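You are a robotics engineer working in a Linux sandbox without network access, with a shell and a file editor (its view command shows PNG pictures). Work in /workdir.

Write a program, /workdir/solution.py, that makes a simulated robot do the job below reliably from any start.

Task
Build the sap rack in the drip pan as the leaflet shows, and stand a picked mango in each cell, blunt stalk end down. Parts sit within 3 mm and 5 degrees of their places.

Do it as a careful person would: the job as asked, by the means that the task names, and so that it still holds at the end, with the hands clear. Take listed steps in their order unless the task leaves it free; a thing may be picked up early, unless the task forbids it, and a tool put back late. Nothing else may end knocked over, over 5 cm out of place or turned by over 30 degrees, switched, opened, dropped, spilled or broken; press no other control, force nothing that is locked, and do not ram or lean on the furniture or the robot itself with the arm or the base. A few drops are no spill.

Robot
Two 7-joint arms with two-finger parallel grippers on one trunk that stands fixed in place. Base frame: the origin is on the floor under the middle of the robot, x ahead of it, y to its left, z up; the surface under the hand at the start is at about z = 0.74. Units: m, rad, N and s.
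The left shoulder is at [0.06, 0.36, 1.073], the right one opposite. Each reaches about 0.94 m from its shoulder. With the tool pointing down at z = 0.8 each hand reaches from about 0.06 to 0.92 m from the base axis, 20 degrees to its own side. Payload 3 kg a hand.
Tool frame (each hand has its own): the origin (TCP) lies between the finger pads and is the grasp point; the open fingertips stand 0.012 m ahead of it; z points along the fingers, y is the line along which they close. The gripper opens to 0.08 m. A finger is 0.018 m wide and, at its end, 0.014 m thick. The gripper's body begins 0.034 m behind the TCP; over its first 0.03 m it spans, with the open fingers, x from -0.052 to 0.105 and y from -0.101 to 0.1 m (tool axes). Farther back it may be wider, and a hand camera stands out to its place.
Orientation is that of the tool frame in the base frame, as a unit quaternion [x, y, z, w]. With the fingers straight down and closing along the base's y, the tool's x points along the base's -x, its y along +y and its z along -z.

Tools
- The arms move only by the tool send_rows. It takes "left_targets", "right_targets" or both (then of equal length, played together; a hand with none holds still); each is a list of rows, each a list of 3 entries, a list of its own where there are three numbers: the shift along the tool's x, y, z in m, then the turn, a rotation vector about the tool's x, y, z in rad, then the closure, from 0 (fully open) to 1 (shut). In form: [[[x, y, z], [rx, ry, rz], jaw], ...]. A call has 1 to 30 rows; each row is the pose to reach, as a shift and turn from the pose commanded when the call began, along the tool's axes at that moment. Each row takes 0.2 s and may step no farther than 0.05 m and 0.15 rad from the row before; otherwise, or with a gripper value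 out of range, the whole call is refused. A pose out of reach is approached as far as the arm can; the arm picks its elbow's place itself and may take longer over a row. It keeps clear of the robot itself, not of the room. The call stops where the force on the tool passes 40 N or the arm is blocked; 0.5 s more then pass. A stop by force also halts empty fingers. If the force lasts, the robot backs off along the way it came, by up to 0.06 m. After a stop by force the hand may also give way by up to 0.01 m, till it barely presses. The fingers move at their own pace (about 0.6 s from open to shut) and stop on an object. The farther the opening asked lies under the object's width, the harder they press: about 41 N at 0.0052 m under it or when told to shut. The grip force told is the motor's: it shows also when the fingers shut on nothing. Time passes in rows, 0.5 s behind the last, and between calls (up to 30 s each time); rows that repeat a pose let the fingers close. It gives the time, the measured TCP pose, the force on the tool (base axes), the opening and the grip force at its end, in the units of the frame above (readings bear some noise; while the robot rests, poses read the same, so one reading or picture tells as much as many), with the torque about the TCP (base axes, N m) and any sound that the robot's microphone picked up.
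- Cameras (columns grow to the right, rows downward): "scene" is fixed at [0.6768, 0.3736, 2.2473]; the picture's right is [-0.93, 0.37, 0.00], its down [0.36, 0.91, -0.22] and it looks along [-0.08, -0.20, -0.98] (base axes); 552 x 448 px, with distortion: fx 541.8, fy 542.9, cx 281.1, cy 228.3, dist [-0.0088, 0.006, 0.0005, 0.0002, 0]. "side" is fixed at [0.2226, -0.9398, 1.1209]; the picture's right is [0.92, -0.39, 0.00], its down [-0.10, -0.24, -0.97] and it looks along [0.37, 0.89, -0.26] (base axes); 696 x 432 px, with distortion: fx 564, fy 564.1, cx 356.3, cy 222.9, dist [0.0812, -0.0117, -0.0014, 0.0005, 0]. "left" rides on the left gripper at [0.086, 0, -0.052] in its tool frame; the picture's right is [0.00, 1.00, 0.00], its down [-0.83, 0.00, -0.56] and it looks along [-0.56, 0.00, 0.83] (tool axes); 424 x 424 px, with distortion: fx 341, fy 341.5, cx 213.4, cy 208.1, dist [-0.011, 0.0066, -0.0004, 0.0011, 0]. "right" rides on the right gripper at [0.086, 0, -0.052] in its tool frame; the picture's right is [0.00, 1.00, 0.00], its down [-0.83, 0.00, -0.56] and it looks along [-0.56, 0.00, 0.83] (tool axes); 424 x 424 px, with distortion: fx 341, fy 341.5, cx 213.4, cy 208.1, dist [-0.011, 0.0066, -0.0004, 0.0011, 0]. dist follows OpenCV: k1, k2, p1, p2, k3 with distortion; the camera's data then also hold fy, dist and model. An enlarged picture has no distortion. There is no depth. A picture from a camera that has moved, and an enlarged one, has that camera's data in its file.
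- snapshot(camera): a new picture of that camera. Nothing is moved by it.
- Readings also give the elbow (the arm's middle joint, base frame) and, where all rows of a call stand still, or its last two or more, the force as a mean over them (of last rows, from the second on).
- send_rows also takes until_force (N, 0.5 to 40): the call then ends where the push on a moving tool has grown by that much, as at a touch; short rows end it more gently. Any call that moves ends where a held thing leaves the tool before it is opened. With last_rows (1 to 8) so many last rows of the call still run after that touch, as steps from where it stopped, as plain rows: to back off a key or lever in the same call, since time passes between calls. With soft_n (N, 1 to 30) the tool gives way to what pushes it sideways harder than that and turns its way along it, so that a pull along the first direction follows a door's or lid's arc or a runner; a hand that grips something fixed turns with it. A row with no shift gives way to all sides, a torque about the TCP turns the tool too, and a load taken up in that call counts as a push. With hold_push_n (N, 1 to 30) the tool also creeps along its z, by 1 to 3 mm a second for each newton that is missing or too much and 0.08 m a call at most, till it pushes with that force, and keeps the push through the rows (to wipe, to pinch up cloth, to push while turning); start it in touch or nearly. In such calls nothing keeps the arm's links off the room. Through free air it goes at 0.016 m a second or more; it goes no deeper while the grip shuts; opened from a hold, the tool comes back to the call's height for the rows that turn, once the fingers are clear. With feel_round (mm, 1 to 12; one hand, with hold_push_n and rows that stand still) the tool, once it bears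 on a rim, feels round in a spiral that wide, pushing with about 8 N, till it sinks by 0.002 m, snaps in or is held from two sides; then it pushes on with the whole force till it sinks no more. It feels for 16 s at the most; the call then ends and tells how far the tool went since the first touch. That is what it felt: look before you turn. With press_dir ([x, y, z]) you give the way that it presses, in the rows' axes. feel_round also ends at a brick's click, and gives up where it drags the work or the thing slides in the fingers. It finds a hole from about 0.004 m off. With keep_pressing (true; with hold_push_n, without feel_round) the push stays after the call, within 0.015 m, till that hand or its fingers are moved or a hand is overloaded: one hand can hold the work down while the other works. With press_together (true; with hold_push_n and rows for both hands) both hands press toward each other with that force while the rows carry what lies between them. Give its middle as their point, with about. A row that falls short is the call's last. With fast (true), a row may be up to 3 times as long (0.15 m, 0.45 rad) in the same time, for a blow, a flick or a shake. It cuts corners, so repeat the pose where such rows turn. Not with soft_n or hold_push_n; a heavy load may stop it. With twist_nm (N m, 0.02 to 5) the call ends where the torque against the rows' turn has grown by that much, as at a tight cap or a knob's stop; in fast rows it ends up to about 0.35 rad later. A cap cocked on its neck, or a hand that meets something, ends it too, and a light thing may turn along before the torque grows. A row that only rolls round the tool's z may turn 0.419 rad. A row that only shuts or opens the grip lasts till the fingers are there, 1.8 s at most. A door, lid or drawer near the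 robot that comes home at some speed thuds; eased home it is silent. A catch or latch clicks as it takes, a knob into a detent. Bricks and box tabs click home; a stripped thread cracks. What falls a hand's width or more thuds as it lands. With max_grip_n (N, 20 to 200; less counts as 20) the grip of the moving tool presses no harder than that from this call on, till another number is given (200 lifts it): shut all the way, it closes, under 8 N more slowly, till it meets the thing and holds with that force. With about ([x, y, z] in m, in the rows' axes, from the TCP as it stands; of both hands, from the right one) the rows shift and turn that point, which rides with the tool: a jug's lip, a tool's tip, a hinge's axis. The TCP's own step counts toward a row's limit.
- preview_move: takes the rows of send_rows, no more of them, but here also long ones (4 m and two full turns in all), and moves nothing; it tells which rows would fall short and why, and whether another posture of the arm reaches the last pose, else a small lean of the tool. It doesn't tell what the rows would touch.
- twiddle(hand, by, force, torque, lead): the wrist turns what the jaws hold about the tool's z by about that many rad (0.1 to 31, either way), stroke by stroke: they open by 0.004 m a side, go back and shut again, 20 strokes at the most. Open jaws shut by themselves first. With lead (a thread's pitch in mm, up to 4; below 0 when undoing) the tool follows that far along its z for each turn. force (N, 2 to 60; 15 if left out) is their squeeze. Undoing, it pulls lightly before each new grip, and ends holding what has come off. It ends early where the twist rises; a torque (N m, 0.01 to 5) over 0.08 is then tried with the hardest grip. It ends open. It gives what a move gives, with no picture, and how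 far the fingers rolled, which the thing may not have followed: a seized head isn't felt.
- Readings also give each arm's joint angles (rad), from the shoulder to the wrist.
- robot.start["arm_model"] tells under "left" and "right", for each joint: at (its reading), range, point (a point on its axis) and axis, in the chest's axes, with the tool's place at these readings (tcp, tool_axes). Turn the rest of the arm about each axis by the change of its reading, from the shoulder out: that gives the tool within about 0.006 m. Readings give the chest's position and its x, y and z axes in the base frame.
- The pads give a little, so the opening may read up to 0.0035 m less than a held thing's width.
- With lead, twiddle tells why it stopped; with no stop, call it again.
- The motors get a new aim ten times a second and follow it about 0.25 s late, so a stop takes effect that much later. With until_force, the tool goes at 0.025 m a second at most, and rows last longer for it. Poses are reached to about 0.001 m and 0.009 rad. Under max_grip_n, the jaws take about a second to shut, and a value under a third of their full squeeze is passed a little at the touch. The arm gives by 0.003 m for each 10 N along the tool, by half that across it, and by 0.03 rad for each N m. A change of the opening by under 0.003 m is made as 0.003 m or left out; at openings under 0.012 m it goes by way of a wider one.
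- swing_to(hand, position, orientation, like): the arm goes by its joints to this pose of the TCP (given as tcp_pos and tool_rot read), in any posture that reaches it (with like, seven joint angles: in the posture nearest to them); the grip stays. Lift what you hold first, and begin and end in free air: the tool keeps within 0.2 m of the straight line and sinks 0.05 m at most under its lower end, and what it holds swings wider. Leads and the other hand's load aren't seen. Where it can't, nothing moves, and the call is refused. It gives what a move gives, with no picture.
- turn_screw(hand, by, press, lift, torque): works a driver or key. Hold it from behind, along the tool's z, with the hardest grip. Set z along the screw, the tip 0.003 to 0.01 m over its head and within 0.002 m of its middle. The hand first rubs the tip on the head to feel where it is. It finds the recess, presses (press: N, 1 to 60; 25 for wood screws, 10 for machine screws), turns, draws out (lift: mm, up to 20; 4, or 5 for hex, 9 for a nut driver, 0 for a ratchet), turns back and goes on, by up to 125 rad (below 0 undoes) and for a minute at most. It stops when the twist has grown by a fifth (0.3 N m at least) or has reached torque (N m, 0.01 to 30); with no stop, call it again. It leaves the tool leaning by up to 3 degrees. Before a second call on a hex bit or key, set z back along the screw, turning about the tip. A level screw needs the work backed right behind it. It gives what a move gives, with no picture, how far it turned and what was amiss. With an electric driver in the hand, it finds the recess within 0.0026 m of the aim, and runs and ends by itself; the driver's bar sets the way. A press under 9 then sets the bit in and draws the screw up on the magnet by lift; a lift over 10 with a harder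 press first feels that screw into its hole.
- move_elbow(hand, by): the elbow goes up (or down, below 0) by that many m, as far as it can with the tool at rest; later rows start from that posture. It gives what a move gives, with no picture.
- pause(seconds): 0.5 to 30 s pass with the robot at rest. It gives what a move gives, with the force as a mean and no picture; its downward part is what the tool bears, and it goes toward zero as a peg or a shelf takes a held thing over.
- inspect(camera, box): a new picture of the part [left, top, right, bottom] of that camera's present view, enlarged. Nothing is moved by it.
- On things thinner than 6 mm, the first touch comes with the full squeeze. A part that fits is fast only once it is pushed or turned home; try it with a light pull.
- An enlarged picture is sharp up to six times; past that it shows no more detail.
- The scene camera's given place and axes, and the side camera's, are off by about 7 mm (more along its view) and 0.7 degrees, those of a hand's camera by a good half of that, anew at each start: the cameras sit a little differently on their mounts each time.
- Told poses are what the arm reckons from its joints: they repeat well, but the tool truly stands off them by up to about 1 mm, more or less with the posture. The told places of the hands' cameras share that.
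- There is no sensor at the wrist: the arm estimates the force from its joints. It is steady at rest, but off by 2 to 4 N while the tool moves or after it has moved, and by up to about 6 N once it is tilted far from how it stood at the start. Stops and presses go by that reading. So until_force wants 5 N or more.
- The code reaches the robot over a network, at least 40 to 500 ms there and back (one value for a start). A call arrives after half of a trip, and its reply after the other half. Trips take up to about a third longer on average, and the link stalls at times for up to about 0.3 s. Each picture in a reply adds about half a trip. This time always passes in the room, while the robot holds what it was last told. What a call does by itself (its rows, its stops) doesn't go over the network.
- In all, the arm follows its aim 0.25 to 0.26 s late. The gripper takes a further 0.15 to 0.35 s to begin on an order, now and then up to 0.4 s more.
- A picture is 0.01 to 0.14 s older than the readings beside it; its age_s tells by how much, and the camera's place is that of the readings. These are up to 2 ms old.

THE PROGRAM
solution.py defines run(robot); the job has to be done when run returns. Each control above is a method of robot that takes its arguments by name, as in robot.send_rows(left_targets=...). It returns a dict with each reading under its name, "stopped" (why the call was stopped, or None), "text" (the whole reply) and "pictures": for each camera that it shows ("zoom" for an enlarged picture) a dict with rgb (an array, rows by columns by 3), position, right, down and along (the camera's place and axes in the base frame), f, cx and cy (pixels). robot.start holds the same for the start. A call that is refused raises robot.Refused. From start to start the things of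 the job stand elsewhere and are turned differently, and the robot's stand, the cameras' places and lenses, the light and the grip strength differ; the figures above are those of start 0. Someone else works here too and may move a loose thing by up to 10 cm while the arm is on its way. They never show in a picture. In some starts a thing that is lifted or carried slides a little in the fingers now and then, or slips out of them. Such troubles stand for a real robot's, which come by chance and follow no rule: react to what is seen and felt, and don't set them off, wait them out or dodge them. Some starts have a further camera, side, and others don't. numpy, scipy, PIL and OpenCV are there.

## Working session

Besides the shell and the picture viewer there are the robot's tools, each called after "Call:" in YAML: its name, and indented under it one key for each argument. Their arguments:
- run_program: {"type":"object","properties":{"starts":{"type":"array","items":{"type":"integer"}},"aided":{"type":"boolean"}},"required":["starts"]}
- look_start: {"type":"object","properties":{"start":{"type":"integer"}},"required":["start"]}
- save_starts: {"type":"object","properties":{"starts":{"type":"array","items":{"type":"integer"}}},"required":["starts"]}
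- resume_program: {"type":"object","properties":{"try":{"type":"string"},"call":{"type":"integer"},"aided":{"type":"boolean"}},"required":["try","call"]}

Start 0 reads:
time: 0.0
left_tcp_pos: [0.5172, 0.2552, 0.9776]
left_tool_rot: [0.0, 1.0, 0.0, 0.0]
left_force: [0.0, 0.0, 0.0]
left_wrist_torque: [0.0, 0.0, 0.0]
left_gripper_width: 0.08
left_grip_force: 0.1
left_joint angles: [0.124, -0.103, 0.101, 2.452, 0.014, 0.791, 0.215]
left_elbow: [0.1079, 0.346, 1.396]
right_tcp_pos: [0.6406, -0.2794, 1.0246]
right_tool_rot: [0.0, 1.0, 0.0, 0.0]
right_force: [0.0, 0.0, 0.0]
right_wrist_torque: [0.0, 0.0, 0.0]
right_gripper_width: 0.08
right_grip_force: 0.1
right_joint angles: [0.091, 0.159, 0.049, 1.99, -0.009, 0.993, 0.145]
right_elbow: [0.1901, -0.3439, 1.3719]
chest position: [0.0, -0.0, 1.0732]
chest axes: [[1.0, -0.0002, 0.0], [0.0002, 1.0, 0.0], [0.0, 0.0, 1.0]]
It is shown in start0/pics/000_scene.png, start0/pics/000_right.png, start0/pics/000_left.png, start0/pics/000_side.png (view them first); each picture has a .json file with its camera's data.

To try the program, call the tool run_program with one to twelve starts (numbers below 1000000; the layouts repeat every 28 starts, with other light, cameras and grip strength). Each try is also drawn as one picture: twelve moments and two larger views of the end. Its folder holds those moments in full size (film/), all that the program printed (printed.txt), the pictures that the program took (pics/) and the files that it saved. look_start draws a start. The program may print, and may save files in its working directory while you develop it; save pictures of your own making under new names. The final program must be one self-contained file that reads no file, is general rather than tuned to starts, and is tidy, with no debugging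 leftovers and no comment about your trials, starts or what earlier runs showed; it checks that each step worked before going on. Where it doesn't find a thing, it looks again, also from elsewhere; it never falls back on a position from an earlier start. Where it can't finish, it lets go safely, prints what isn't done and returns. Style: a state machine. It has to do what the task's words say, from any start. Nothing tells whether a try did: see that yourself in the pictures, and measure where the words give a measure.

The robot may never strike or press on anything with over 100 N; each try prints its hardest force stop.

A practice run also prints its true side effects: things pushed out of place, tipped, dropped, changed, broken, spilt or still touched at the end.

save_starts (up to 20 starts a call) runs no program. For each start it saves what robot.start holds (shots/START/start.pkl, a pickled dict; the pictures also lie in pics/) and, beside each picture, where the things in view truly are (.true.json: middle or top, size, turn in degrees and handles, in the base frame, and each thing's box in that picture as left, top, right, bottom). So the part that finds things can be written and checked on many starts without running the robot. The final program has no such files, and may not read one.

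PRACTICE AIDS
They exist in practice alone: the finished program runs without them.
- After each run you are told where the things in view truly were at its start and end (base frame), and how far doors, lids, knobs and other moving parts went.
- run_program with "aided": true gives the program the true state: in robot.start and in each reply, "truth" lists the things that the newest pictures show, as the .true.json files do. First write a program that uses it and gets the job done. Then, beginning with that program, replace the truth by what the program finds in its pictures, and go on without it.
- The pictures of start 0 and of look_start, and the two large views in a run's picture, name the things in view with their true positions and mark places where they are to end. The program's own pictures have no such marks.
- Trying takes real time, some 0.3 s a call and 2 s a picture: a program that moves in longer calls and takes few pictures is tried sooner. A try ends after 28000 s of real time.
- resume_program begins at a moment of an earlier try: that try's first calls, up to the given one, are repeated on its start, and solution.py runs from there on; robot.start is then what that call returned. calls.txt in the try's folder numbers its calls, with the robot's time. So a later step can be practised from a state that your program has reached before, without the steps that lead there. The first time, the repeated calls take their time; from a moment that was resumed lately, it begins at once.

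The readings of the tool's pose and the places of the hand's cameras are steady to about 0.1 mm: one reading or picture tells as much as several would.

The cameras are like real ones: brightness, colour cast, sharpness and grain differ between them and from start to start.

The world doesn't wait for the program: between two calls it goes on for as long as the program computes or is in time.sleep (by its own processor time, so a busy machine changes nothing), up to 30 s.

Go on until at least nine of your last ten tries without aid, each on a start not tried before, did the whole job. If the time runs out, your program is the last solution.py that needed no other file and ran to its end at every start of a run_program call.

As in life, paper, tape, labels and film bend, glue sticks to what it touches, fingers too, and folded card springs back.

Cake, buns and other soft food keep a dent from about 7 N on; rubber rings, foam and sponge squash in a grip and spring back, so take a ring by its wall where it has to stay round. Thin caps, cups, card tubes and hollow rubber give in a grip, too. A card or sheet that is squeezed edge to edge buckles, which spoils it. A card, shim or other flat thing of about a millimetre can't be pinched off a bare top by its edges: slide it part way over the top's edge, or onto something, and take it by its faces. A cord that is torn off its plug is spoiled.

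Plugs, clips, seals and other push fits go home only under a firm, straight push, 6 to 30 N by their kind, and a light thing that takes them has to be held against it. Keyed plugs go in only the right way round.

```bash
cd /workdir; ls -laR . | head -50; for f in start0/pics/*.json; do echo $f; cat $f; echo; done; nproc; python3 -V; pip list 2>/dev/null | head -50
```

```text
.:
total 16
drwxr-xr-x  4 agent agent 4096 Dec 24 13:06 .
drwxr-xr-x 22 root  root  4096 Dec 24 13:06 ..
drwxr-xr-x  2 agent agent 4096 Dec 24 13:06 pics
drwxr-xr-x  3 agent agent 4096 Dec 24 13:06 start0

./pics:
total 8
drwxr-xr-x 2 agent agent 4096 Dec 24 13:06 .
drwxr-xr-x 4 agent agent 4096 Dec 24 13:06 ..

./start0:
total 12
drwxr-xr-x 3 agent agent 4096 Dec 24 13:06 .
drwxr-xr-x 4 agent agent 4096 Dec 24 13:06 ..
drwxr-xr-x 2 agent agent 4096 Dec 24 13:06 pics

./start0/pics:
total 1372
drwxr-xr-x 2 agent agent   4096 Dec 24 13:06 .
drwxr-xr-x 3 agent agent   4096 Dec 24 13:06 ..
-rw-r--r-- 1 agent agent    274 Jan  1  1970 000_left.json
-rw-r--r-- 1 agent agent 257229 Jan  1  1970 000_left.png
-rw-r--r-- 1 agent agent    273 Jan  1  1970 000_right.json
-rw-r--r-- 1 agent agent 267210 Jan  1  1970 000_right.png
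-rw-r--r-- 1 agent agent    275 Jan  1  1970 000_scene.json
-rw-r--r-- 1 agent agent 406927 Jan  1  1970 000_scene.png
-rw-r--r-- 1 agent agent    276 Jan  1  1970 000_side.json
-rw-r--r-- 1 agent agent 439795 Jan  1  1970 000_side.png
start0/pics/000_left.json
{"position": [0.4297, 0.2559, 1.0298], "right": [-0.0001, 1.0, -0.0037], "down": [0.8271, 0.0022, 0.5621], "along": [0.5621, -0.003, -0.8271], "f": 341.0, "cx": 213.4, "cy": 208.1, "fy": 341.5, "dist": [-0.011, 0.0066, -0.0004, 0.0011, 0], "model": "radial", "age_s": 0.042}
start0/pics/000_right.json
{"position": [0.5538, -0.2801, 1.0762], "right": [-0.0002, 1.0, -0.0037], "down": [0.827, 0.0023, 0.5622], "along": [0.5622, -0.003, -0.827], "f": 341.0, "cx": 213.4, "cy": 208.1, "fy": 341.5, "dist": [-0.011, 0.0066, -0.0004, 0.0011, 0], "model": "radial", "age_s": 0.034}
start0/pics/000_scene.json
{"position": [0.6768, 0.3736, 2.2473], "right": [-0.9283, 0.3718, 0.0], "down": [0.3628, 0.9059, -0.2185], "along": [-0.0813, -0.2029, -0.9758], "f": 541.8, "cx": 281.1, "cy": 228.3, "fy": 542.9, "dist": [-0.0088, 0.006, 0.0005, 0.0002, 0], "model": "radial", "age_s": 0.042}
start0/pics/000_side.json
{"position": [0.2226, -0.9398, 1.1209], "right": [0.9218, -0.3876, 0.0], "down": [-0.1008, -0.2397, -0.9656], "along": [0.3743, 0.8901, -0.26], "f": 564.0, "cx": 356.3, "cy": 222.9, "fy": 564.1, "dist": [0.0812, -0.0117, -0.0014, 0.0005, 0], "model": "radial", "age_s": 0.031}
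2
Python 3.13.15
```

View /workdir/start0/pics/000_scene.png

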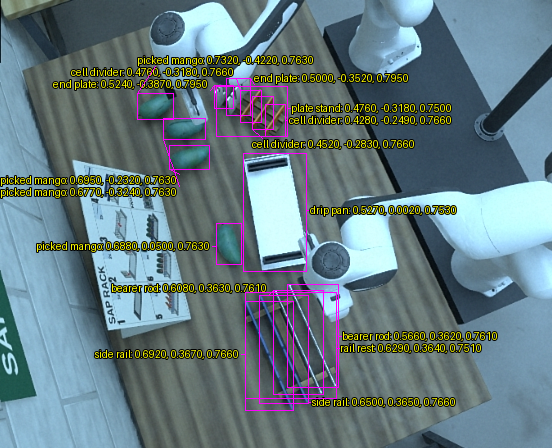

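View /workdir/start0/pics/000_side.png

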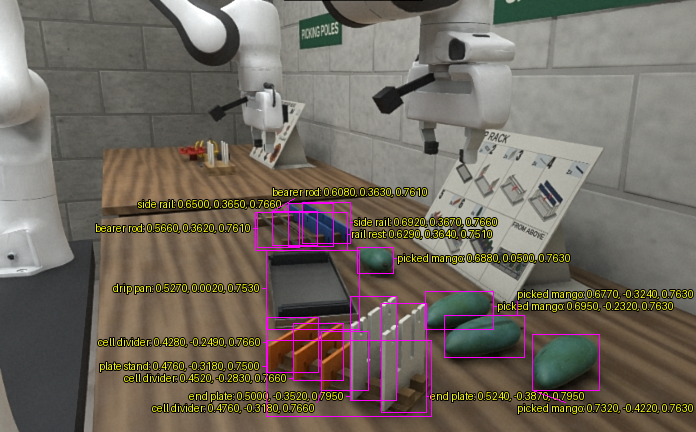

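View /workdir/start0/pics/000_left.png

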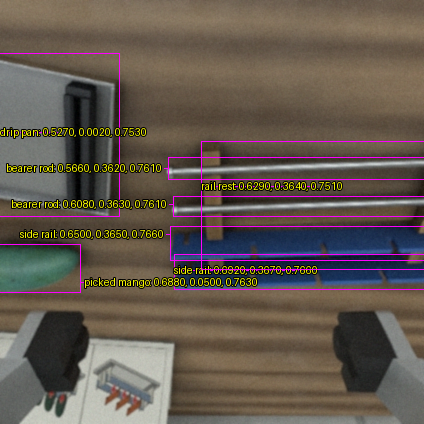

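View /workdir/start0/pics/000_right.png

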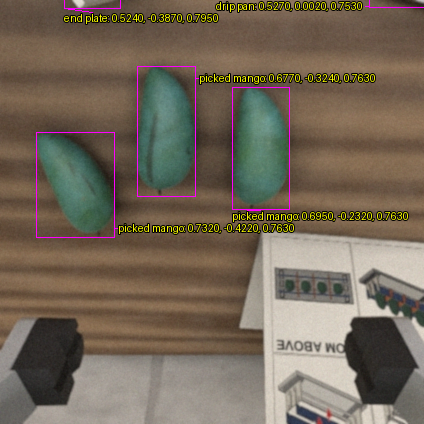

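Call:
save_starts:
  starts: [0,1,2,3,4,5,6,7,8,9,10,11,12,13,14,15,16,17,18,19]

```text
shots/0: start.pkl, pics/000_scene.true.json, pics/000_right.true.json, pics/000_left.true.json, pics/000_side.true.json
shots/1: start.pkl, pics/000_scene.true.json, pics/000_right.true.json, pics/000_left.true.json, pics/000_side.true.json
shots/2: start.pkl, pics/000_scene.true.json, pics/000_right.true.json, pics/000_left.true.json, pics/000_side.true.json
shots/3: start.pkl, pics/000_scene.true.json, pics/000_right.true.json, pics/000_left.true.json, pics/000_side.true.json
shots/4: start.pkl, pics/000_scene.true.json, pics/000_right.true.json, pics/000_left.true.json, pics/000_side.true.json
shots/5: start.pkl, pics/000_scene.true.json, pics/000_right.true.json, pics/000_left.true.json, pics/000_side.true.json
shots/6: start.pkl, pics/000_scene.true.json, pics/000_right.true.json, pics/000_left.true.json, pics/000_side.true.json
shots/7: start.pkl, pics/000_scene.true.json, pics/000_right.true.json, pics/000_left.true.json, pics/000_side.true.json
shots/8: start.pkl, pics/000_scene.true.json, pics/000_right.true.json, pics/000_left.true.json, pics/000_side.true.json
shots/9: start.pkl, pics/000_scene.true.json, pics/000_right.true.json, pics/000_left.true.json, pics/000_side.true.json
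shots/10: start.pkl, pics/000_scene.true.json, pics/000_right.true.json, pics/000_left.true.json, pics/000_side.true.json
shots/11: start.pkl, pics/000_scene.true.json, pics/000_right.true.json, pics/000_left.true.json, pics/000_side.true.json
shots/12: start.pkl, pics/000_scene.true.json, pics/000_right.true.json, pics/000_left.true.json, pics/000_side.true.json
shots/13: start.pkl, pics/000_scene.true.json, pics/000_right.true.json, pics/000_left.true.json, pics/000_side.true.json
shots/14: start.pkl, pics/000_scene.true.json, pics/000_right.true.json, pics/000_left.true.json, pics/000_side.true.json
shots/15: start.pkl, pics/000_scene.true.json, pics/000_right.true.json, pics/000_left.true.json, pics/000_side.true.json
shots/16: start.pkl, pics/000_scene.true.json, pics/000_right.true.json, pics/000_left.true.json, pics/000_side.true.json
shots/17: start.pkl, pics/000_scene.true.json, pics/000_right.true.json, pics/000_left.true.json, pics/000_side.true.json
shots/18: start.pkl, pics/000_scene.true.json, pics/000_right.true.json, pics/000_left.true.json, pics/000_side.true.json
shots/19: start.pkl, pics/000_scene.true.json, pics/000_right.true.json, pics/000_left.true.json, pics/000_side.true.json
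```

```bash
cd /workdir; ls -R shots | head -40; cat shots/0/pics/*scene.true.json; python3 -c "
import numpy, scipy, cv2, PIL; print(numpy.__version__, scipy.__version__, cv2.__version__, PIL.__version__)"; python3 -c "import matplotlib; print(matplotlib.__version__)"; free -g
```

```text
shots:
0
1
10
11
12
13
14
15
16
17
18
19
2
3
4
5
6
7
8
9

shots/0:
pics
start.pkl

shots/0/pics:
000_left.json
000_left.png
000_left.true.json
000_right.json
000_right.png
000_right.true.json
000_scene.json
000_scene.png
000_scene.true.json
000_side.json
000_side.png
000_side.true.json

{"time_s": 0.0, "things": [{"name": "drip pan", "centre": [0.527, 0.002, 0.753], "size": [0.33, 0.132, 0.026], "yaw": 78.0, "tilt": 0, "foot_top_z": [0.74, 0.766], "box": [243, 153, 306, 271]}, {"name": "end plate", "centre": [0.5, -0.352, 0.795], "size": [0.104, 0.005, 0.095], "yaw": 35.0, "tilt": 0, "foot_top_z": [0.748, 0.843], "box": [226, 78, 250, 115]}, {"name": "end plate", "centre": [0.524, -0.387, 0.795], "size": [0.104, 0.005, 0.095], "yaw": 35.0, "tilt": 0, "foot_top_z": [0.748, 0.843], "box": [214, 85, 233, 108]}, {"name": "cell divider", "centre": [0.428, -0.249, 0.766], "size": [0.104, 0.005, 0.036], "yaw": 35.0, "tilt": 0, "foot_top_z": [0.748, 0.784], "box": [265, 104, 285, 136]}, {"name": "cell divider", "centre": [0.452, -0.283, 0.766], "size": [0.104, 0.005, 0.036], "yaw": 35.0, "tilt": 0, "foot_top_z": [0.748, 0.784], "box": [252, 96, 273, 129]}, {"name": "cell divider", "centre": [0.476, -0.318, 0.766], "size": [0.104, 0.005, 0.036], "yaw": 35.0, "tilt": 0, "foot_top_z": [0.748, 0.784], "box": [240, 90, 261, 122]}, {"name": "bearer rod", "centre": [0.566, 0.362, 0.761], "size": [0.293, 0.014, 0.014], "yaw": -88.0, "tilt": 9, "foot_top_z": [0.753, 0.769], "box": [287, 284, 338, 387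]}, {"name": "side rail", "centre": [0.65, 0.365, 0.766], "size": [0.304, 0.005, 0.036], "yaw": -88.0, "tilt": 0, "foot_top_z": [0.748, 0.784], "box": [259, 295, 308, 403]}, {"name": "bearer rod", "centre": [0.608, 0.363, 0.761], "size": [0.293, 0.014, 0.014], "yaw": -88.0, "tilt": 9, "foot_top_z": [0.753, 0.769], "box": [273, 290, 323, 394]}, {"name": "side rail", "centre": [0.692, 0.367, 0.766], "size": [0.304, 0.005, 0.036], "yaw": -88.0, "tilt": 0, "foot_top_z": [0.748, 0.784], "box": [245, 301, 293, 410]}, {"name": "picked mango", "centre": [0.695, -0.232, 0.763], "size": [0.118, 0.056, 0.05], "yaw": 1.0, "tilt": 6, "foot_top_z": [0.732, 0.794], "box": [169, 145, 209, 169]}, {"name": "picked mango", "centre": [0.677, -0.324, 0.763], "size": [0.118, 0.056, 0.05], "yaw": -5.0, "tilt": 6, "foot_top_z": [0.732, 0.794], "box": [163, 118, 205, 139]}, {"name": "picked mango", "centre": [0.732, -0.422, 0.763], "size": [0.118, 0.056, 0.05], "yaw": 17.0, "tilt": 6, "foot_top_z": [0.732, 0.794], "box": [137, 93, 173, 119]}, {"name": "picked mango", "centre": [0.688, 0.05, 0.763], "size": [0.118, 0.056, 0.05], "yaw": -91.0, "tilt": 6, "foot_top_z": [0.732, 0.794], "box": [216, 223, 241, 264]}, {"name": "rail rest", "centre": [0.629, 0.364, 0.751], "size": [0.232, 0.164, 0.022], "yaw": -88.0, "tilt": 0, "foot_top_z": [0.74, 0.762], "box": [245, 292, 336, 398]}, {"name": "plate stand", "centre": [0.476, -0.318, 0.75], "size": [0.21, 0.07, 0.02], "yaw": -55.0, "tilt": 0, "foot_top_z": [0.74, 0.76], "box": [216, 86, 287, 136]}]}2.3.5 1.16.1 4.12.0 12.3.0
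               total        used        free      shared  buff/cache   available
Mem:               3           0           3           0           0           3
Swap:              0           0           0Traceback (most recent call last):
  File "<string>", line 1, in <module>
    import matplotlib; print(matplotlib.__version__)
    ^^^^^^^^^^^^^^^^^
ModuleNotFoundError: No module named 'matplotlib'
```

```bash
cd /workdir; python3 -c "
import pickle,json
import numpy as np
d=pickle.load(open('shots/0/start.pkl','rb'))
for k,v in d.items():
    if k=='pictures':
        for c,p in v.items(): print(c,{a:(b.shape if hasattr(b,'shape') and a=='rgb' else b) for a,b in p.items()})
    else: print(repr(k),v)
"
python3 -c "
import json
for s in range(20):
    t=json.load(open(f'shots/{s}/pics/000_scene.true.json'))['things']
    print('---',s)
    for x in t: print('  ',x['name'],x['centre'],x['size'],x['yaw'],x['tilt'],x['foot_top_z'], {k:v for k,v in x.items() if k not in ('name','centre','size','yaw','tilt','foot_top_z','box')} or '')
" | head -120
```

```text
'stopped' None
'text' time: 0.0
left_tcp_pos: [0.5172, 0.2552, 0.9776]
left_tool_rot: [0.0, 1.0, 0.0, 0.0]
left_force: [0.0, 0.0, 0.0]
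left_wrist_torque: [0.0, 0.0, 0.0]
left_gripper_width: 0.08
left_grip_force: 0.1
left_joint angles: [0.124, -0.103, 0.101, 2.452, 0.014, 0.791, 0.215]
left_elbow: [0.1079, 0.346, 1.396]
right_tcp_pos: [0.6406, -0.2794, 1.0246]
right_tool_rot: [0.0, 1.0, 0.0, 0.0]
right_force: [0.0, 0.0, 0.0]
right_wrist_torque: [0.0, 0.0, 0.0]
right_gripper_width: 0.08
right_grip_force: 0.1
right_joint angles: [0.091, 0.159, 0.049, 1.99, -0.009, 0.993, 0.145]
right_elbow: [0.1901, -0.3439, 1.3719]
chest position: [0.0, -0.0, 1.0732]
chest axes: [[1.0, -0.0002, 0.0], [0.0002, 1.0, 0.0], [0.0, 0.0, 1.0]]
'time' 0.0
'left_tcp_pos' [0.5172, 0.2552, 0.9776]
'left_tool_rot' [0.0, 1.0, 0.0, 0.0]
'left_force' [0.0, 0.0, 0.0]
'left_wrist_torque' [0.0, 0.0, 0.0]
'left_gripper_width' 0.08
'left_grip_force' 0.1
'left_joint angles' [0.124, -0.103, 0.101, 2.452, 0.014, 0.791, 0.215]
'left_elbow' [0.1079, 0.346, 1.396]
'right_tcp_pos' [0.6406, -0.2794, 1.0246]
'right_tool_rot' [0.0, 1.0, 0.0, 0.0]
'right_force' [0.0, 0.0, 0.0]
'right_wrist_torque' [0.0, 0.0, 0.0]
'right_gripper_width' 0.08
'right_grip_force' 0.1
'right_joint angles' [0.091, 0.159, 0.049, 1.99, -0.009, 0.993, 0.145]
'right_elbow' [0.1901, -0.3439, 1.3719]
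'chest position' [0.0, -0.0, 1.0732]
'chest axes' [[1.0, -0.0002, 0.0], [0.0002, 1.0, 0.0], [0.0, 0.0, 1.0]]
scene {'position': array([0.6768, 0.3736, 2.2473]), 'right': array([-0.9283,  0.3718,  0.    ]), 'down': array([ 0.3628,  0.9059, -0.2185]), 'along': array([-0.0813, -0.2029, -0.9758]), 'f': 541.8, 'cx': 281.1, 'cy': 228.3, 'fy': 542.9, 'dist': array([-0.0088,  0.006 ,  0.0005,  0.0002,  0.    ]), 'model': 'radial', 'age_s': 0.042, 'rgb': (448, 552, 3)}
right {'position': array([ 0.5538, -0.2801,  1.0762]), 'right': array([-2.0e-04,  1.0e+00, -3.7e-03]), 'down': array([0.827 , 0.0023, 0.5622]), 'along': array([ 0.5622, -0.003 , -0.827 ]), 'f': 341.0, 'cx': 213.4, 'cy': 208.1, 'fy': 341.5, 'dist': array([-0.011 ,  0.0066, -0.0004,  0.0011,  0.    ]), 'model': 'radial', 'age_s': 0.034, 'rgb': (424, 424, 3)}
left {'position': array([0.4297, 0.2559, 1.0298]), 'right': array([-1.0e-04,  1.0e+00, -3.7e-03]), 'down': array([0.8271, 0.0022, 0.5621]), 'along': array([ 0.5621, -0.003 , -0.8271]), 'f': 341.0, 'cx': 213.4, 'cy': 208.1, 'fy': 341.5, 'dist': array([-0.011 ,  0.0066, -0.0004,  0.0011,  0.    ]), 'model': 'radial', 'age_s': 0.042, 'rgb': (424, 424, 3)}
side {'position': array([ 0.2226, -0.9398,  1.1209]), 'right': array([ 0.9218, -0.3876,  0.    ]), 'down': array([-0.1008, -0.2397, -0.9656]), 'along': array([ 0.3743,  0.8901, -0.26  ]), 'f': 564.0, 'cx': 356.3, 'cy': 222.9, 'fy': 564.1, 'dist': array([ 0.0812, -0.0117, -0.0014,  0.0005,  0.    ]), 'model': 'radial', 'age_s': 0.031, 'rgb': (432, 696, 3)}
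'arm_model' {'left': {'at': [0.12427, -0.10263, 0.10105, 2.45271, 0.01466, 0.79081, 0.2145], 'range': [[-2.86234, 2.86234], [-1.72788, 1.72788], [-2.86234, 2.86234], [0.10472, 3.03687], [-2.86234, 2.86234], [-0.57596, 3.12414], [-3.64774, 2.07694]], 'point': [[0.06, 0.36, 0.0], [0.06, 0.36, 0.0], [0.0279, 0.364, 0.3143], [0.1079, 0.3456, 0.3227], [0.4311, 0.274, 0.1114], [0.4311, 0.274, 0.1114], [0.5171, 0.2553, 0.0044]], 'axis': [[0.0, 0.0, -1.0], [0.1239, 0.9923, 0.0], [0.1016, -0.0127, -0.9947], [0.2228, 0.9748, 0.0103], [-0.6947, 0.1513, 0.7032], [0.2128, 0.9771, -0.0001], [-0.0001, 0.0001, 1.0]], 'slides': [False, False, False, False, False, False, False], 'tcp': [0.5171, 0.2553, -0.0956], 'tool_axes': [[-1.0, 0.0, -0.0001], [0.0, 1.0, -0.0001], [0.0001, -0.0001, -1.0]]}, 'right': {'at': [0.09076, 0.15848, 0.04939, 1.9902, -0.00942, 0.99292, 0.14469], 'range': [[-2.86234, 2.86234], [-1.72788, 1.72788], [-2.86234, 2.86234], [0.10472, 3.03687], [-2.86234, 2.86234], [-0.57596, 3.12414], [-3.64774, 2.07694]], 'point': [[0.06, -0.36, 0.0], [0.06, -0.36, 0.0], [0.1097, -0.3555, 0.312], [0.1903, -0.3441, 0.299], [0.5534, -0.292, 0.1585], [0.5534, -0.292, 0.1585], [0.6405, -0.2793, 0.0515]], 'axis': [[0.0, 0.0, 1.0], [-0.0906, 0.9959, 0.0], [0.1571, 0.0143, 0.9875], [-0.139, 0.9903, 0.0078], [0.829, 0.1207, -0.546], [-0.1441, 0.9896, -0.0001], [0.0004, 0.0, -1.0]], 'slides': [False, False, False, False, False, False, False], 'tcp': [0.6405, -0.2793, -0.0485], 'tool_axes': [[-1.0, 0.0001, -0.0004], [0.0001, 1.0, 0.0], [0.0004, 0.0, -1.0]]}}
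--- 0
   drip pan [0.527, 0.002, 0.753] [0.33, 0.132, 0.026] 78.0 0 [0.74, 0.766] 
   end plate [0.5, -0.352, 0.795] [0.104, 0.005, 0.095] 35.0 0 [0.748, 0.843] 
   end plate [0.524, -0.387, 0.795] [0.104, 0.005, 0.095] 35.0 0 [0.748, 0.843] 
   cell divider [0.428, -0.249, 0.766] [0.104, 0.005, 0.036] 35.0 0 [0.748, 0.784] 
   cell divider [0.452, -0.283, 0.766] [0.104, 0.005, 0.036] 35.0 0 [0.748, 0.784] 
   cell divider [0.476, -0.318, 0.766] [0.104, 0.005, 0.036] 35.0 0 [0.748, 0.784] 
   bearer rod [0.566, 0.362, 0.761] [0.293, 0.014, 0.014] -88.0 9 [0.753, 0.769] 
   side rail [0.65, 0.365, 0.766] [0.304, 0.005, 0.036] -88.0 0 [0.748, 0.784] 
   bearer rod [0.608, 0.363, 0.761] [0.293, 0.014, 0.014] -88.0 9 [0.753, 0.769] 
   side rail [0.692, 0.367, 0.766] [0.304, 0.005, 0.036] -88.0 0 [0.748, 0.784] 
   picked mango [0.695, -0.232, 0.763] [0.118, 0.056, 0.05] 1.0 6 [0.732, 0.794] 
   picked mango [0.677, -0.324, 0.763] [0.118, 0.056, 0.05] -5.0 6 [0.732, 0.794] 
   picked mango [0.732, -0.422, 0.763] [0.118, 0.056, 0.05] 17.0 6 [0.732, 0.794] 
   picked mango [0.688, 0.05, 0.763] [0.118, 0.056, 0.05] -91.0 6 [0.732, 0.794] 
   rail rest [0.629, 0.364, 0.751] [0.232, 0.164, 0.022] -88.0 0 [0.74, 0.762] 
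   plate stand [0.476, -0.318, 0.75] [0.21, 0.07, 0.02] -55.0 0 [0.74, 0.76] 
--- 1
   drip pan [0.602, -0.063, 0.753] [0.33, 0.132, 0.026] -98.0 0 [0.74, 0.766] 
   end plate [0.513, -0.416, 0.795] [0.104, 0.005, 0.095] -19.0 0 [0.748, 0.843] 
   end plate [0.499, -0.455, 0.795] [0.104, 0.005, 0.095] -19.0 0 [0.748, 0.843] 
   cell divider [0.554, -0.296, 0.766] [0.104, 0.005, 0.036] -19.0 0 [0.748, 0.784] 
   cell divider [0.54, -0.336, 0.766] [0.104, 0.005, 0.036] -19.0 0 [0.748, 0.784] 
   cell divider [0.527, -0.376, 0.766] [0.104, 0.005, 0.036] -19.0 0 [0.748, 0.784] 
   bearer rod [0.688, 0.312, 0.761] [0.293, 0.014, 0.014] -74.0 9 [0.753, 0.769] 
   side rail [0.769, 0.334, 0.766] [0.304, 0.005, 0.036] -74.0 0 [0.748, 0.784] 
   bearer rod [0.728, 0.323, 0.761] [0.293, 0.014, 0.014] -74.0 9 [0.753, 0.769] 
   side rail [0.81, 0.346, 0.766] [0.304, 0.005, 0.036] -74.0 0 [0.748, 0.784] 
   picked mango [0.77, -0.259, 0.763] [0.118, 0.056, 0.05] 3.0 6 [0.732, 0.794] 
   picked mango [0.711, -0.374, 0.763] [0.118, 0.056, 0.05] -5.0 6 [0.732, 0.794] 
   picked mango [0.691, -0.48, 0.763] [0.118, 0.056, 0.05] -13.0 6 [0.732, 0.794] 
   picked mango [0.773, -0.112, 0.763] [0.118, 0.056, 0.05] -59.0 6 [0.732, 0.794] 
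   plate stand [0.527, -0.376, 0.75] [0.21, 0.07, 0.02] -109.0 0 [0.74, 0.76] 
   rail rest [0.749, 0.329, 0.751] [0.232, 0.164, 0.022] -74.0 0 [0.74, 0.762] 
--- 2
   drip pan [0.496, 0.099, 0.753] [0.33, 0.132, 0.026] -13.0 0 [0.74, 0.766] 
   end plate [0.457, -0.175, 0.795] [0.104, 0.005, 0.095] -5.0 0 [0.748, 0.843] 
   end plate [0.453, -0.217, 0.795] [0.104, 0.005, 0.095] -5.0 0 [0.748, 0.843] 
   cell divider [0.469, -0.05, 0.766] [0.104, 0.005, 0.036] -5.0 0 [0.748, 0.784] 
   cell divider [0.465, -0.091, 0.766] [0.104, 0.005, 0.036] -5.0 0 [0.748, 0.784] 
   cell divider [0.461, -0.133, 0.766] [0.104, 0.005, 0.036] -5.0 0 [0.748, 0.784] 
   bearer rod [0.596, 0.447, 0.761] [0.293, 0.014, 0.014] -105.0 9 [0.753, 0.769] 
   side rail [0.678, 0.425, 0.766] [0.304, 0.005, 0.036] -105.0 0 [0.748, 0.784] 
   bearer rod [0.637, 0.436, 0.761] [0.293, 0.014, 0.014] -105.0 9 [0.753, 0.769] 
   side rail [0.718, 0.414, 0.766] [0.304, 0.005, 0.036] -105.0 0 [0.748, 0.784] 
   picked mango [0.622, -0.168, 0.763] [0.118, 0.056, 0.05] -9.0 6 [0.732, 0.794] 
   picked mango [0.785, -0.269, 0.763] [0.118, 0.056, 0.05] 12.0 6 [0.732, 0.794] 
   picked mango [0.558, -0.325, 0.763] [0.118, 0.056, 0.05] 10.0 6 [0.732, 0.794] 
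   picked mango [0.74, 0.088, 0.763] [0.118, 0.056, 0.05] -86.0 6 [0.732, 0.794] 
   plate stand [0.461, -0.133, 0.75] [0.21, 0.07, 0.02] -95.0 0 [0.74, 0.76] 
   rail rest [0.658, 0.43, 0.751] [0.232, 0.164, 0.022] -105.0 0 [0.74, 0.762] 
--- 3
   drip pan [0.449, 0.108, 0.753] [0.33, 0.132, 0.026] 149.0 0 [0.74, 0.766] 
   end plate [0.392, -0.26, 0.795] [0.104, 0.005, 0.095] -36.0 0 [0.748, 0.843] 
   end plate [0.367, -0.293, 0.795] [0.104, 0.005, 0.095] -36.0 0 [0.748, 0.843] 
   cell divider [0.466, -0.158, 0.766] [0.104, 0.005, 0.036] -36.0 0 [0.748, 0.784] 
   cell divider [0.441, -0.192, 0.766] [0.104, 0.005, 0.036] -36.0 0 [0.748, 0.784] 
   cell divider [0.417, -0.226, 0.766] [0.104, 0.005, 0.036] -36.0 0 [0.748, 0.784] 
   bearer rod [0.493, 0.442, 0.761] [0.293, 0.014, 0.014] -103.0 9 [0.753, 0.769] 
   side rail [0.576, 0.423, 0.766] [0.304, 0.005, 0.036] -103.0 0 [0.748, 0.784] 
   bearer rod [0.534, 0.433, 0.761] [0.293, 0.014, 0.014] -103.0 9 [0.753, 0.769] 
   side rail [0.617, 0.414, 0.766] [0.304, 0.005, 0.036] -103.0 0 [0.748, 0.784] 
   picked mango [0.712, -0.093, 0.763] [0.118, 0.056, 0.05] 20.0 6 [0.732, 0.794] 
   picked mango [0.599, -0.199, 0.763] [0.118, 0.056, 0.05] 4.0 6 [0.732, 0.794] 
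   picked mango [0.643, -0.36, 0.763] [0.118, 0.056, 0.05] 39.0 6 [0.732, 0.794] 
   picked mango [0.713, 0.109, 0.763] [0.118, 0.056, 0.05] -99.0 6 [0.732, 0.794] 
   rail rest [0.555, 0.428, 0.751] [0.232, 0.164, 0.022] -103.0 0 [0.74, 0.762] 
   plate stand [0.417, -0.226, 0.75] [0.21, 0.07, 0.02] -126.0 0 [0.74, 0.76] 
--- 4
   drip pan [0.422, -0.014, 0.753] [0.33, 0.132, 0.026] 146.0 0 [0.74, 0.766] 
   end plate [0.459, -0.385, 0.795] [0.104, 0.005, 0.095] -28.0 0 [0.748, 0.843] 
   end plate [0.439, -0.422, 0.795] [0.104, 0.005, 0.095] -28.0 0 [0.748, 0.843] 
   cell divider [0.519, -0.275, 0.766] [0.104, 0.005, 0.036] -28.0 0 [0.748, 0.784] 
   cell divider [0.499, -0.312, 0.766] [0.104, 0.005, 0.036] -28.0 0 [0.748, 0.784] 
   cell divider [0.479, -0.348, 0.766] [0.104, 0.005, 0.036] -28.0 0 [0.748, 0.784] 
   bearer rod [0.444, 0.32, 0.761] [0.293, 0.014, 0.014] -62.0 9 [0.753, 0.769] 
   side rail [0.518, 0.36, 0.766] [0.304, 0.005, 0.036] -62.0 0 [0.748, 0.784] 
   bearer rod [0.481, 0.34, 0.761] [0.293, 0.014, 0.014] -62.0 9 [0.753, 0.769] 
   side rail [0.555, 0.38, 0.766] [0.304, 0.005, 0.036] -62.0 0 [0.748, 0.784] 
   picked mango [0.712, -0.219, 0.763] [0.118, 0.056, 0.05] -8.0 6 [0.732, 0.794] 
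   picked mango [0.683, -0.317, 0.763] [0.118, 0.056, 0.05] -15.0 6 [0.732, 0.794] 
   picked mango [0.667, -0.435, 0.763] [0.118, 0.056, 0.05] 11.0 6 [0.732, 0.794] 
   picked mango [0.7, -0.098, 0.763] [0.118, 0.056, 0.05] -81.0 6 [0.732, 0.794] 
   plate stand [0.479, -0.348, 0.75] [0.21, 0.07, 0.02] -118.0 0 [0.74, 0.76] 
   rail rest [0.5, 0.35, 0.751] [0.232, 0.164, 0.022] -62.0 0 [0.74, 0.762] 
--- 5
   drip pan [0.454, 0.05, 0.753] [0.33, 0.132, 0.026] -174.0 0 [0.74, 0.766] 
   end plate [0.443, -0.221, 0.795] [0.104, 0.005, 0.095] 34.0 0 [0.748, 0.843] 
   end plate [0.466, -0.256, 0.795] [0.104, 0.005, 0.095] 34.0 0 [0.748, 0.843] 
   cell divider [0.373, -0.116, 0.766] [0.104, 0.005, 0.036] 34.0 0 [0.748, 0.784] 
   cell divider [0.396, -0.151, 0.766] [0.104, 0.005, 0.036] 34.0 0 [0.748, 0.784] 
   cell divider [0.42, -0.186, 0.766] [0.104, 0.005, 0.036] 34.0 0 [0.748, 0.784] 
   bearer rod [0.495, 0.362, 0.761] [0.293, 0.014, 0.014] -78.0 9 [0.753, 0.769] 
   side rail [0.577, 0.378, 0.766] [0.304, 0.005, 0.036] -78.0 0 [0.748, 0.784] 
   bearer rod [0.536, 0.37, 0.761] [0.293, 0.014, 0.014] -78.0 9 [0.753, 0.769] 
   side rail [0.619, 0.387, 0.766] [0.304, 0.005, 0.036] -78.0 0 [0.748, 0.784] 
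   picked mango [0.605, -0.111, 0.763] [0.118, 0.056, 0.05] -13.0 6 [0.732, 0.794] 
   picked mango [0.701, -0.221, 0.763] [0.118, 0.056, 0.05] 8.0 6 [0.732, 0.794] 
   picked mango [0.622, -0.321, 0.763] [0.118, 0.056, 0.05] 5.0 6 [0.732, 0.794] 
   picked mango [0.725, 0.044, 0.763] [0.118, 0.056, 0.05] -64.0 6 [0.732, 0.794] 
   rail rest [0.557, 0.374, 0.751] [0.232, 0.164, 0.022] -78.0 0 [0.74, 0.762] 
   plate stand [0.42, -0.186, 0.75] [0.21, 0.07, 0.02] -56.0 0 [0.74, 0.76] 
--- 6
   drip pan [0.63, 0.054, 0.753] [0.33, 0.132, 0.026] 157.0 0 [0.74, 0.766] 
   end plate [0.663, -0.258, 0.795] [0.104, 0.005, 0.095] 1.0 0 [0.748, 0.843] 
   end plate [0.664, -0.3, 0.795] [0.104, 0.005, 0.095] 1.0 0 [0.748, 0.843] 
   cell divider [0.659, -0.132, 0.766] [0.104, 0.005, 0.036] 1.0 0 [0.748, 0.784] 
   cell divider [0.66, -0.174, 0.766] [0.104, 0.005, 0.036] 1.0 0 [0.748, 0.784] 
   cell divider [0.662, -0.216, 0.766] [0.104, 0.005, 0.036] 1.0 0 [0.748, 0.784] 
   bearer rod [0.724, 0.407, 0.761] [0.293, 0.014, 0.014] -72.0 9 [0.753, 0.769] 
   side rail [0.804, 0.433, 0.766] [0.304, 0.005, 0.036] -72.0 0 [0.748, 0.784] 
   bearer rod [0.764, 0.42, 0.761] [0.293, 0.014, 0.014] -72.0 9 [0.753, 0.769] 
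   side rail [0.844, 0.447, 0.766] [0.304, 0.005, 0.036] -72.0 0 [0.748, 0.784] 
   picked mango [0.808, -0.169, 0.763] [0.118, 0.056, 0.05] -8.0 6 [0.732, 0.794] 
   picked mango [0.853, -0.261, 0.763] [0.118, 0.056, 0.05] 4.0 6 [0.732, 0.794] 
   picked mango [0.811, -0.378, 0.763] [0.118, 0.056, 0.05] -24.0 6 [0.732, 0.794] 
   picked mango [0.885, 0.062, 0.763] [0.118, 0.056, 0.05] -94.0 6 [0.732, 0.794] 
   plate stand [0.662, -0.216, 0.75] [0.21, 0.07, 0.02] -89.0 0 [0.74, 0.76] 
   leaflet [1.031, -0.005, 0.873] [0.42, 0.193, 0.265] -90.0 0 [0.74, 1.005] 
--- 7Traceback (most recent call last):
  File "<string>", line 6, in <module>
    for x in t: print('  ',x['name'],x['centre'],x['size'],x['yaw'],x['tilt'],x['foot_top_z'], {k:v for k,v in x.items() if k not in ('name','centre','size','yaw','tilt','foot_top_z','box')} or '')
                ~~~~~^^^^^^^^^^^^^^^^^^^^^^^^^^^^^^^^^^^^^^^^^^^^^^^^^^^^^^^^^^^^^^^^^^^^^^^^^^^^^^^^^^^^^^^^^^^^^^^^^^^^^^^^^^^^^^^^^^^^^^^^^^^^^^^^^^^^^^^^^^^^^^^^^^^^^^^^^^^^^^^^^^^^^^^^^^^^^^^^
BrokenPipeError: [Errno 32] Broken pipe
```

```bash
cd /workdir; mkdir -p dev; cat > dev/mont.py <<'E'
import sys,cv2,numpy as np
def mont(files,out,cols,scale=1.0):
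    ims=[cv2.imread(f) if isinstance(f,str) else f for f in files]
    ims=[cv2.resize(i,None,fx=scale,fy=scale,interpolation=cv2.INTER_AREA if scale<1 else cv2.INTER_CUBIC) for i in ims]
    h=max(i.shape[0] for i in ims);w=max(i.shape[1] for i in ims)
    rows=(len(ims)+cols-1)//cols
    M=np.zeros((rows*h,cols*w,3),np.uint8)
    for k,i in enumerate(ims):
        M[k//cols*h:k//cols*h+i.shape[0],k%cols*w:k%cols*w+i.shape[1]]=i
    cv2.imwrite(out,M)
if __name__=='__main__':
    mont(sys.argv[4:],sys.argv[1],int(sys.argv[2]),float(sys.argv[3]))
E
python3 dev/mont.py dev/m.png 3 1 shots/{0,1,2,3,4,5,6,7,8}/pics/000_scene.png
```

```text
(no output)
```

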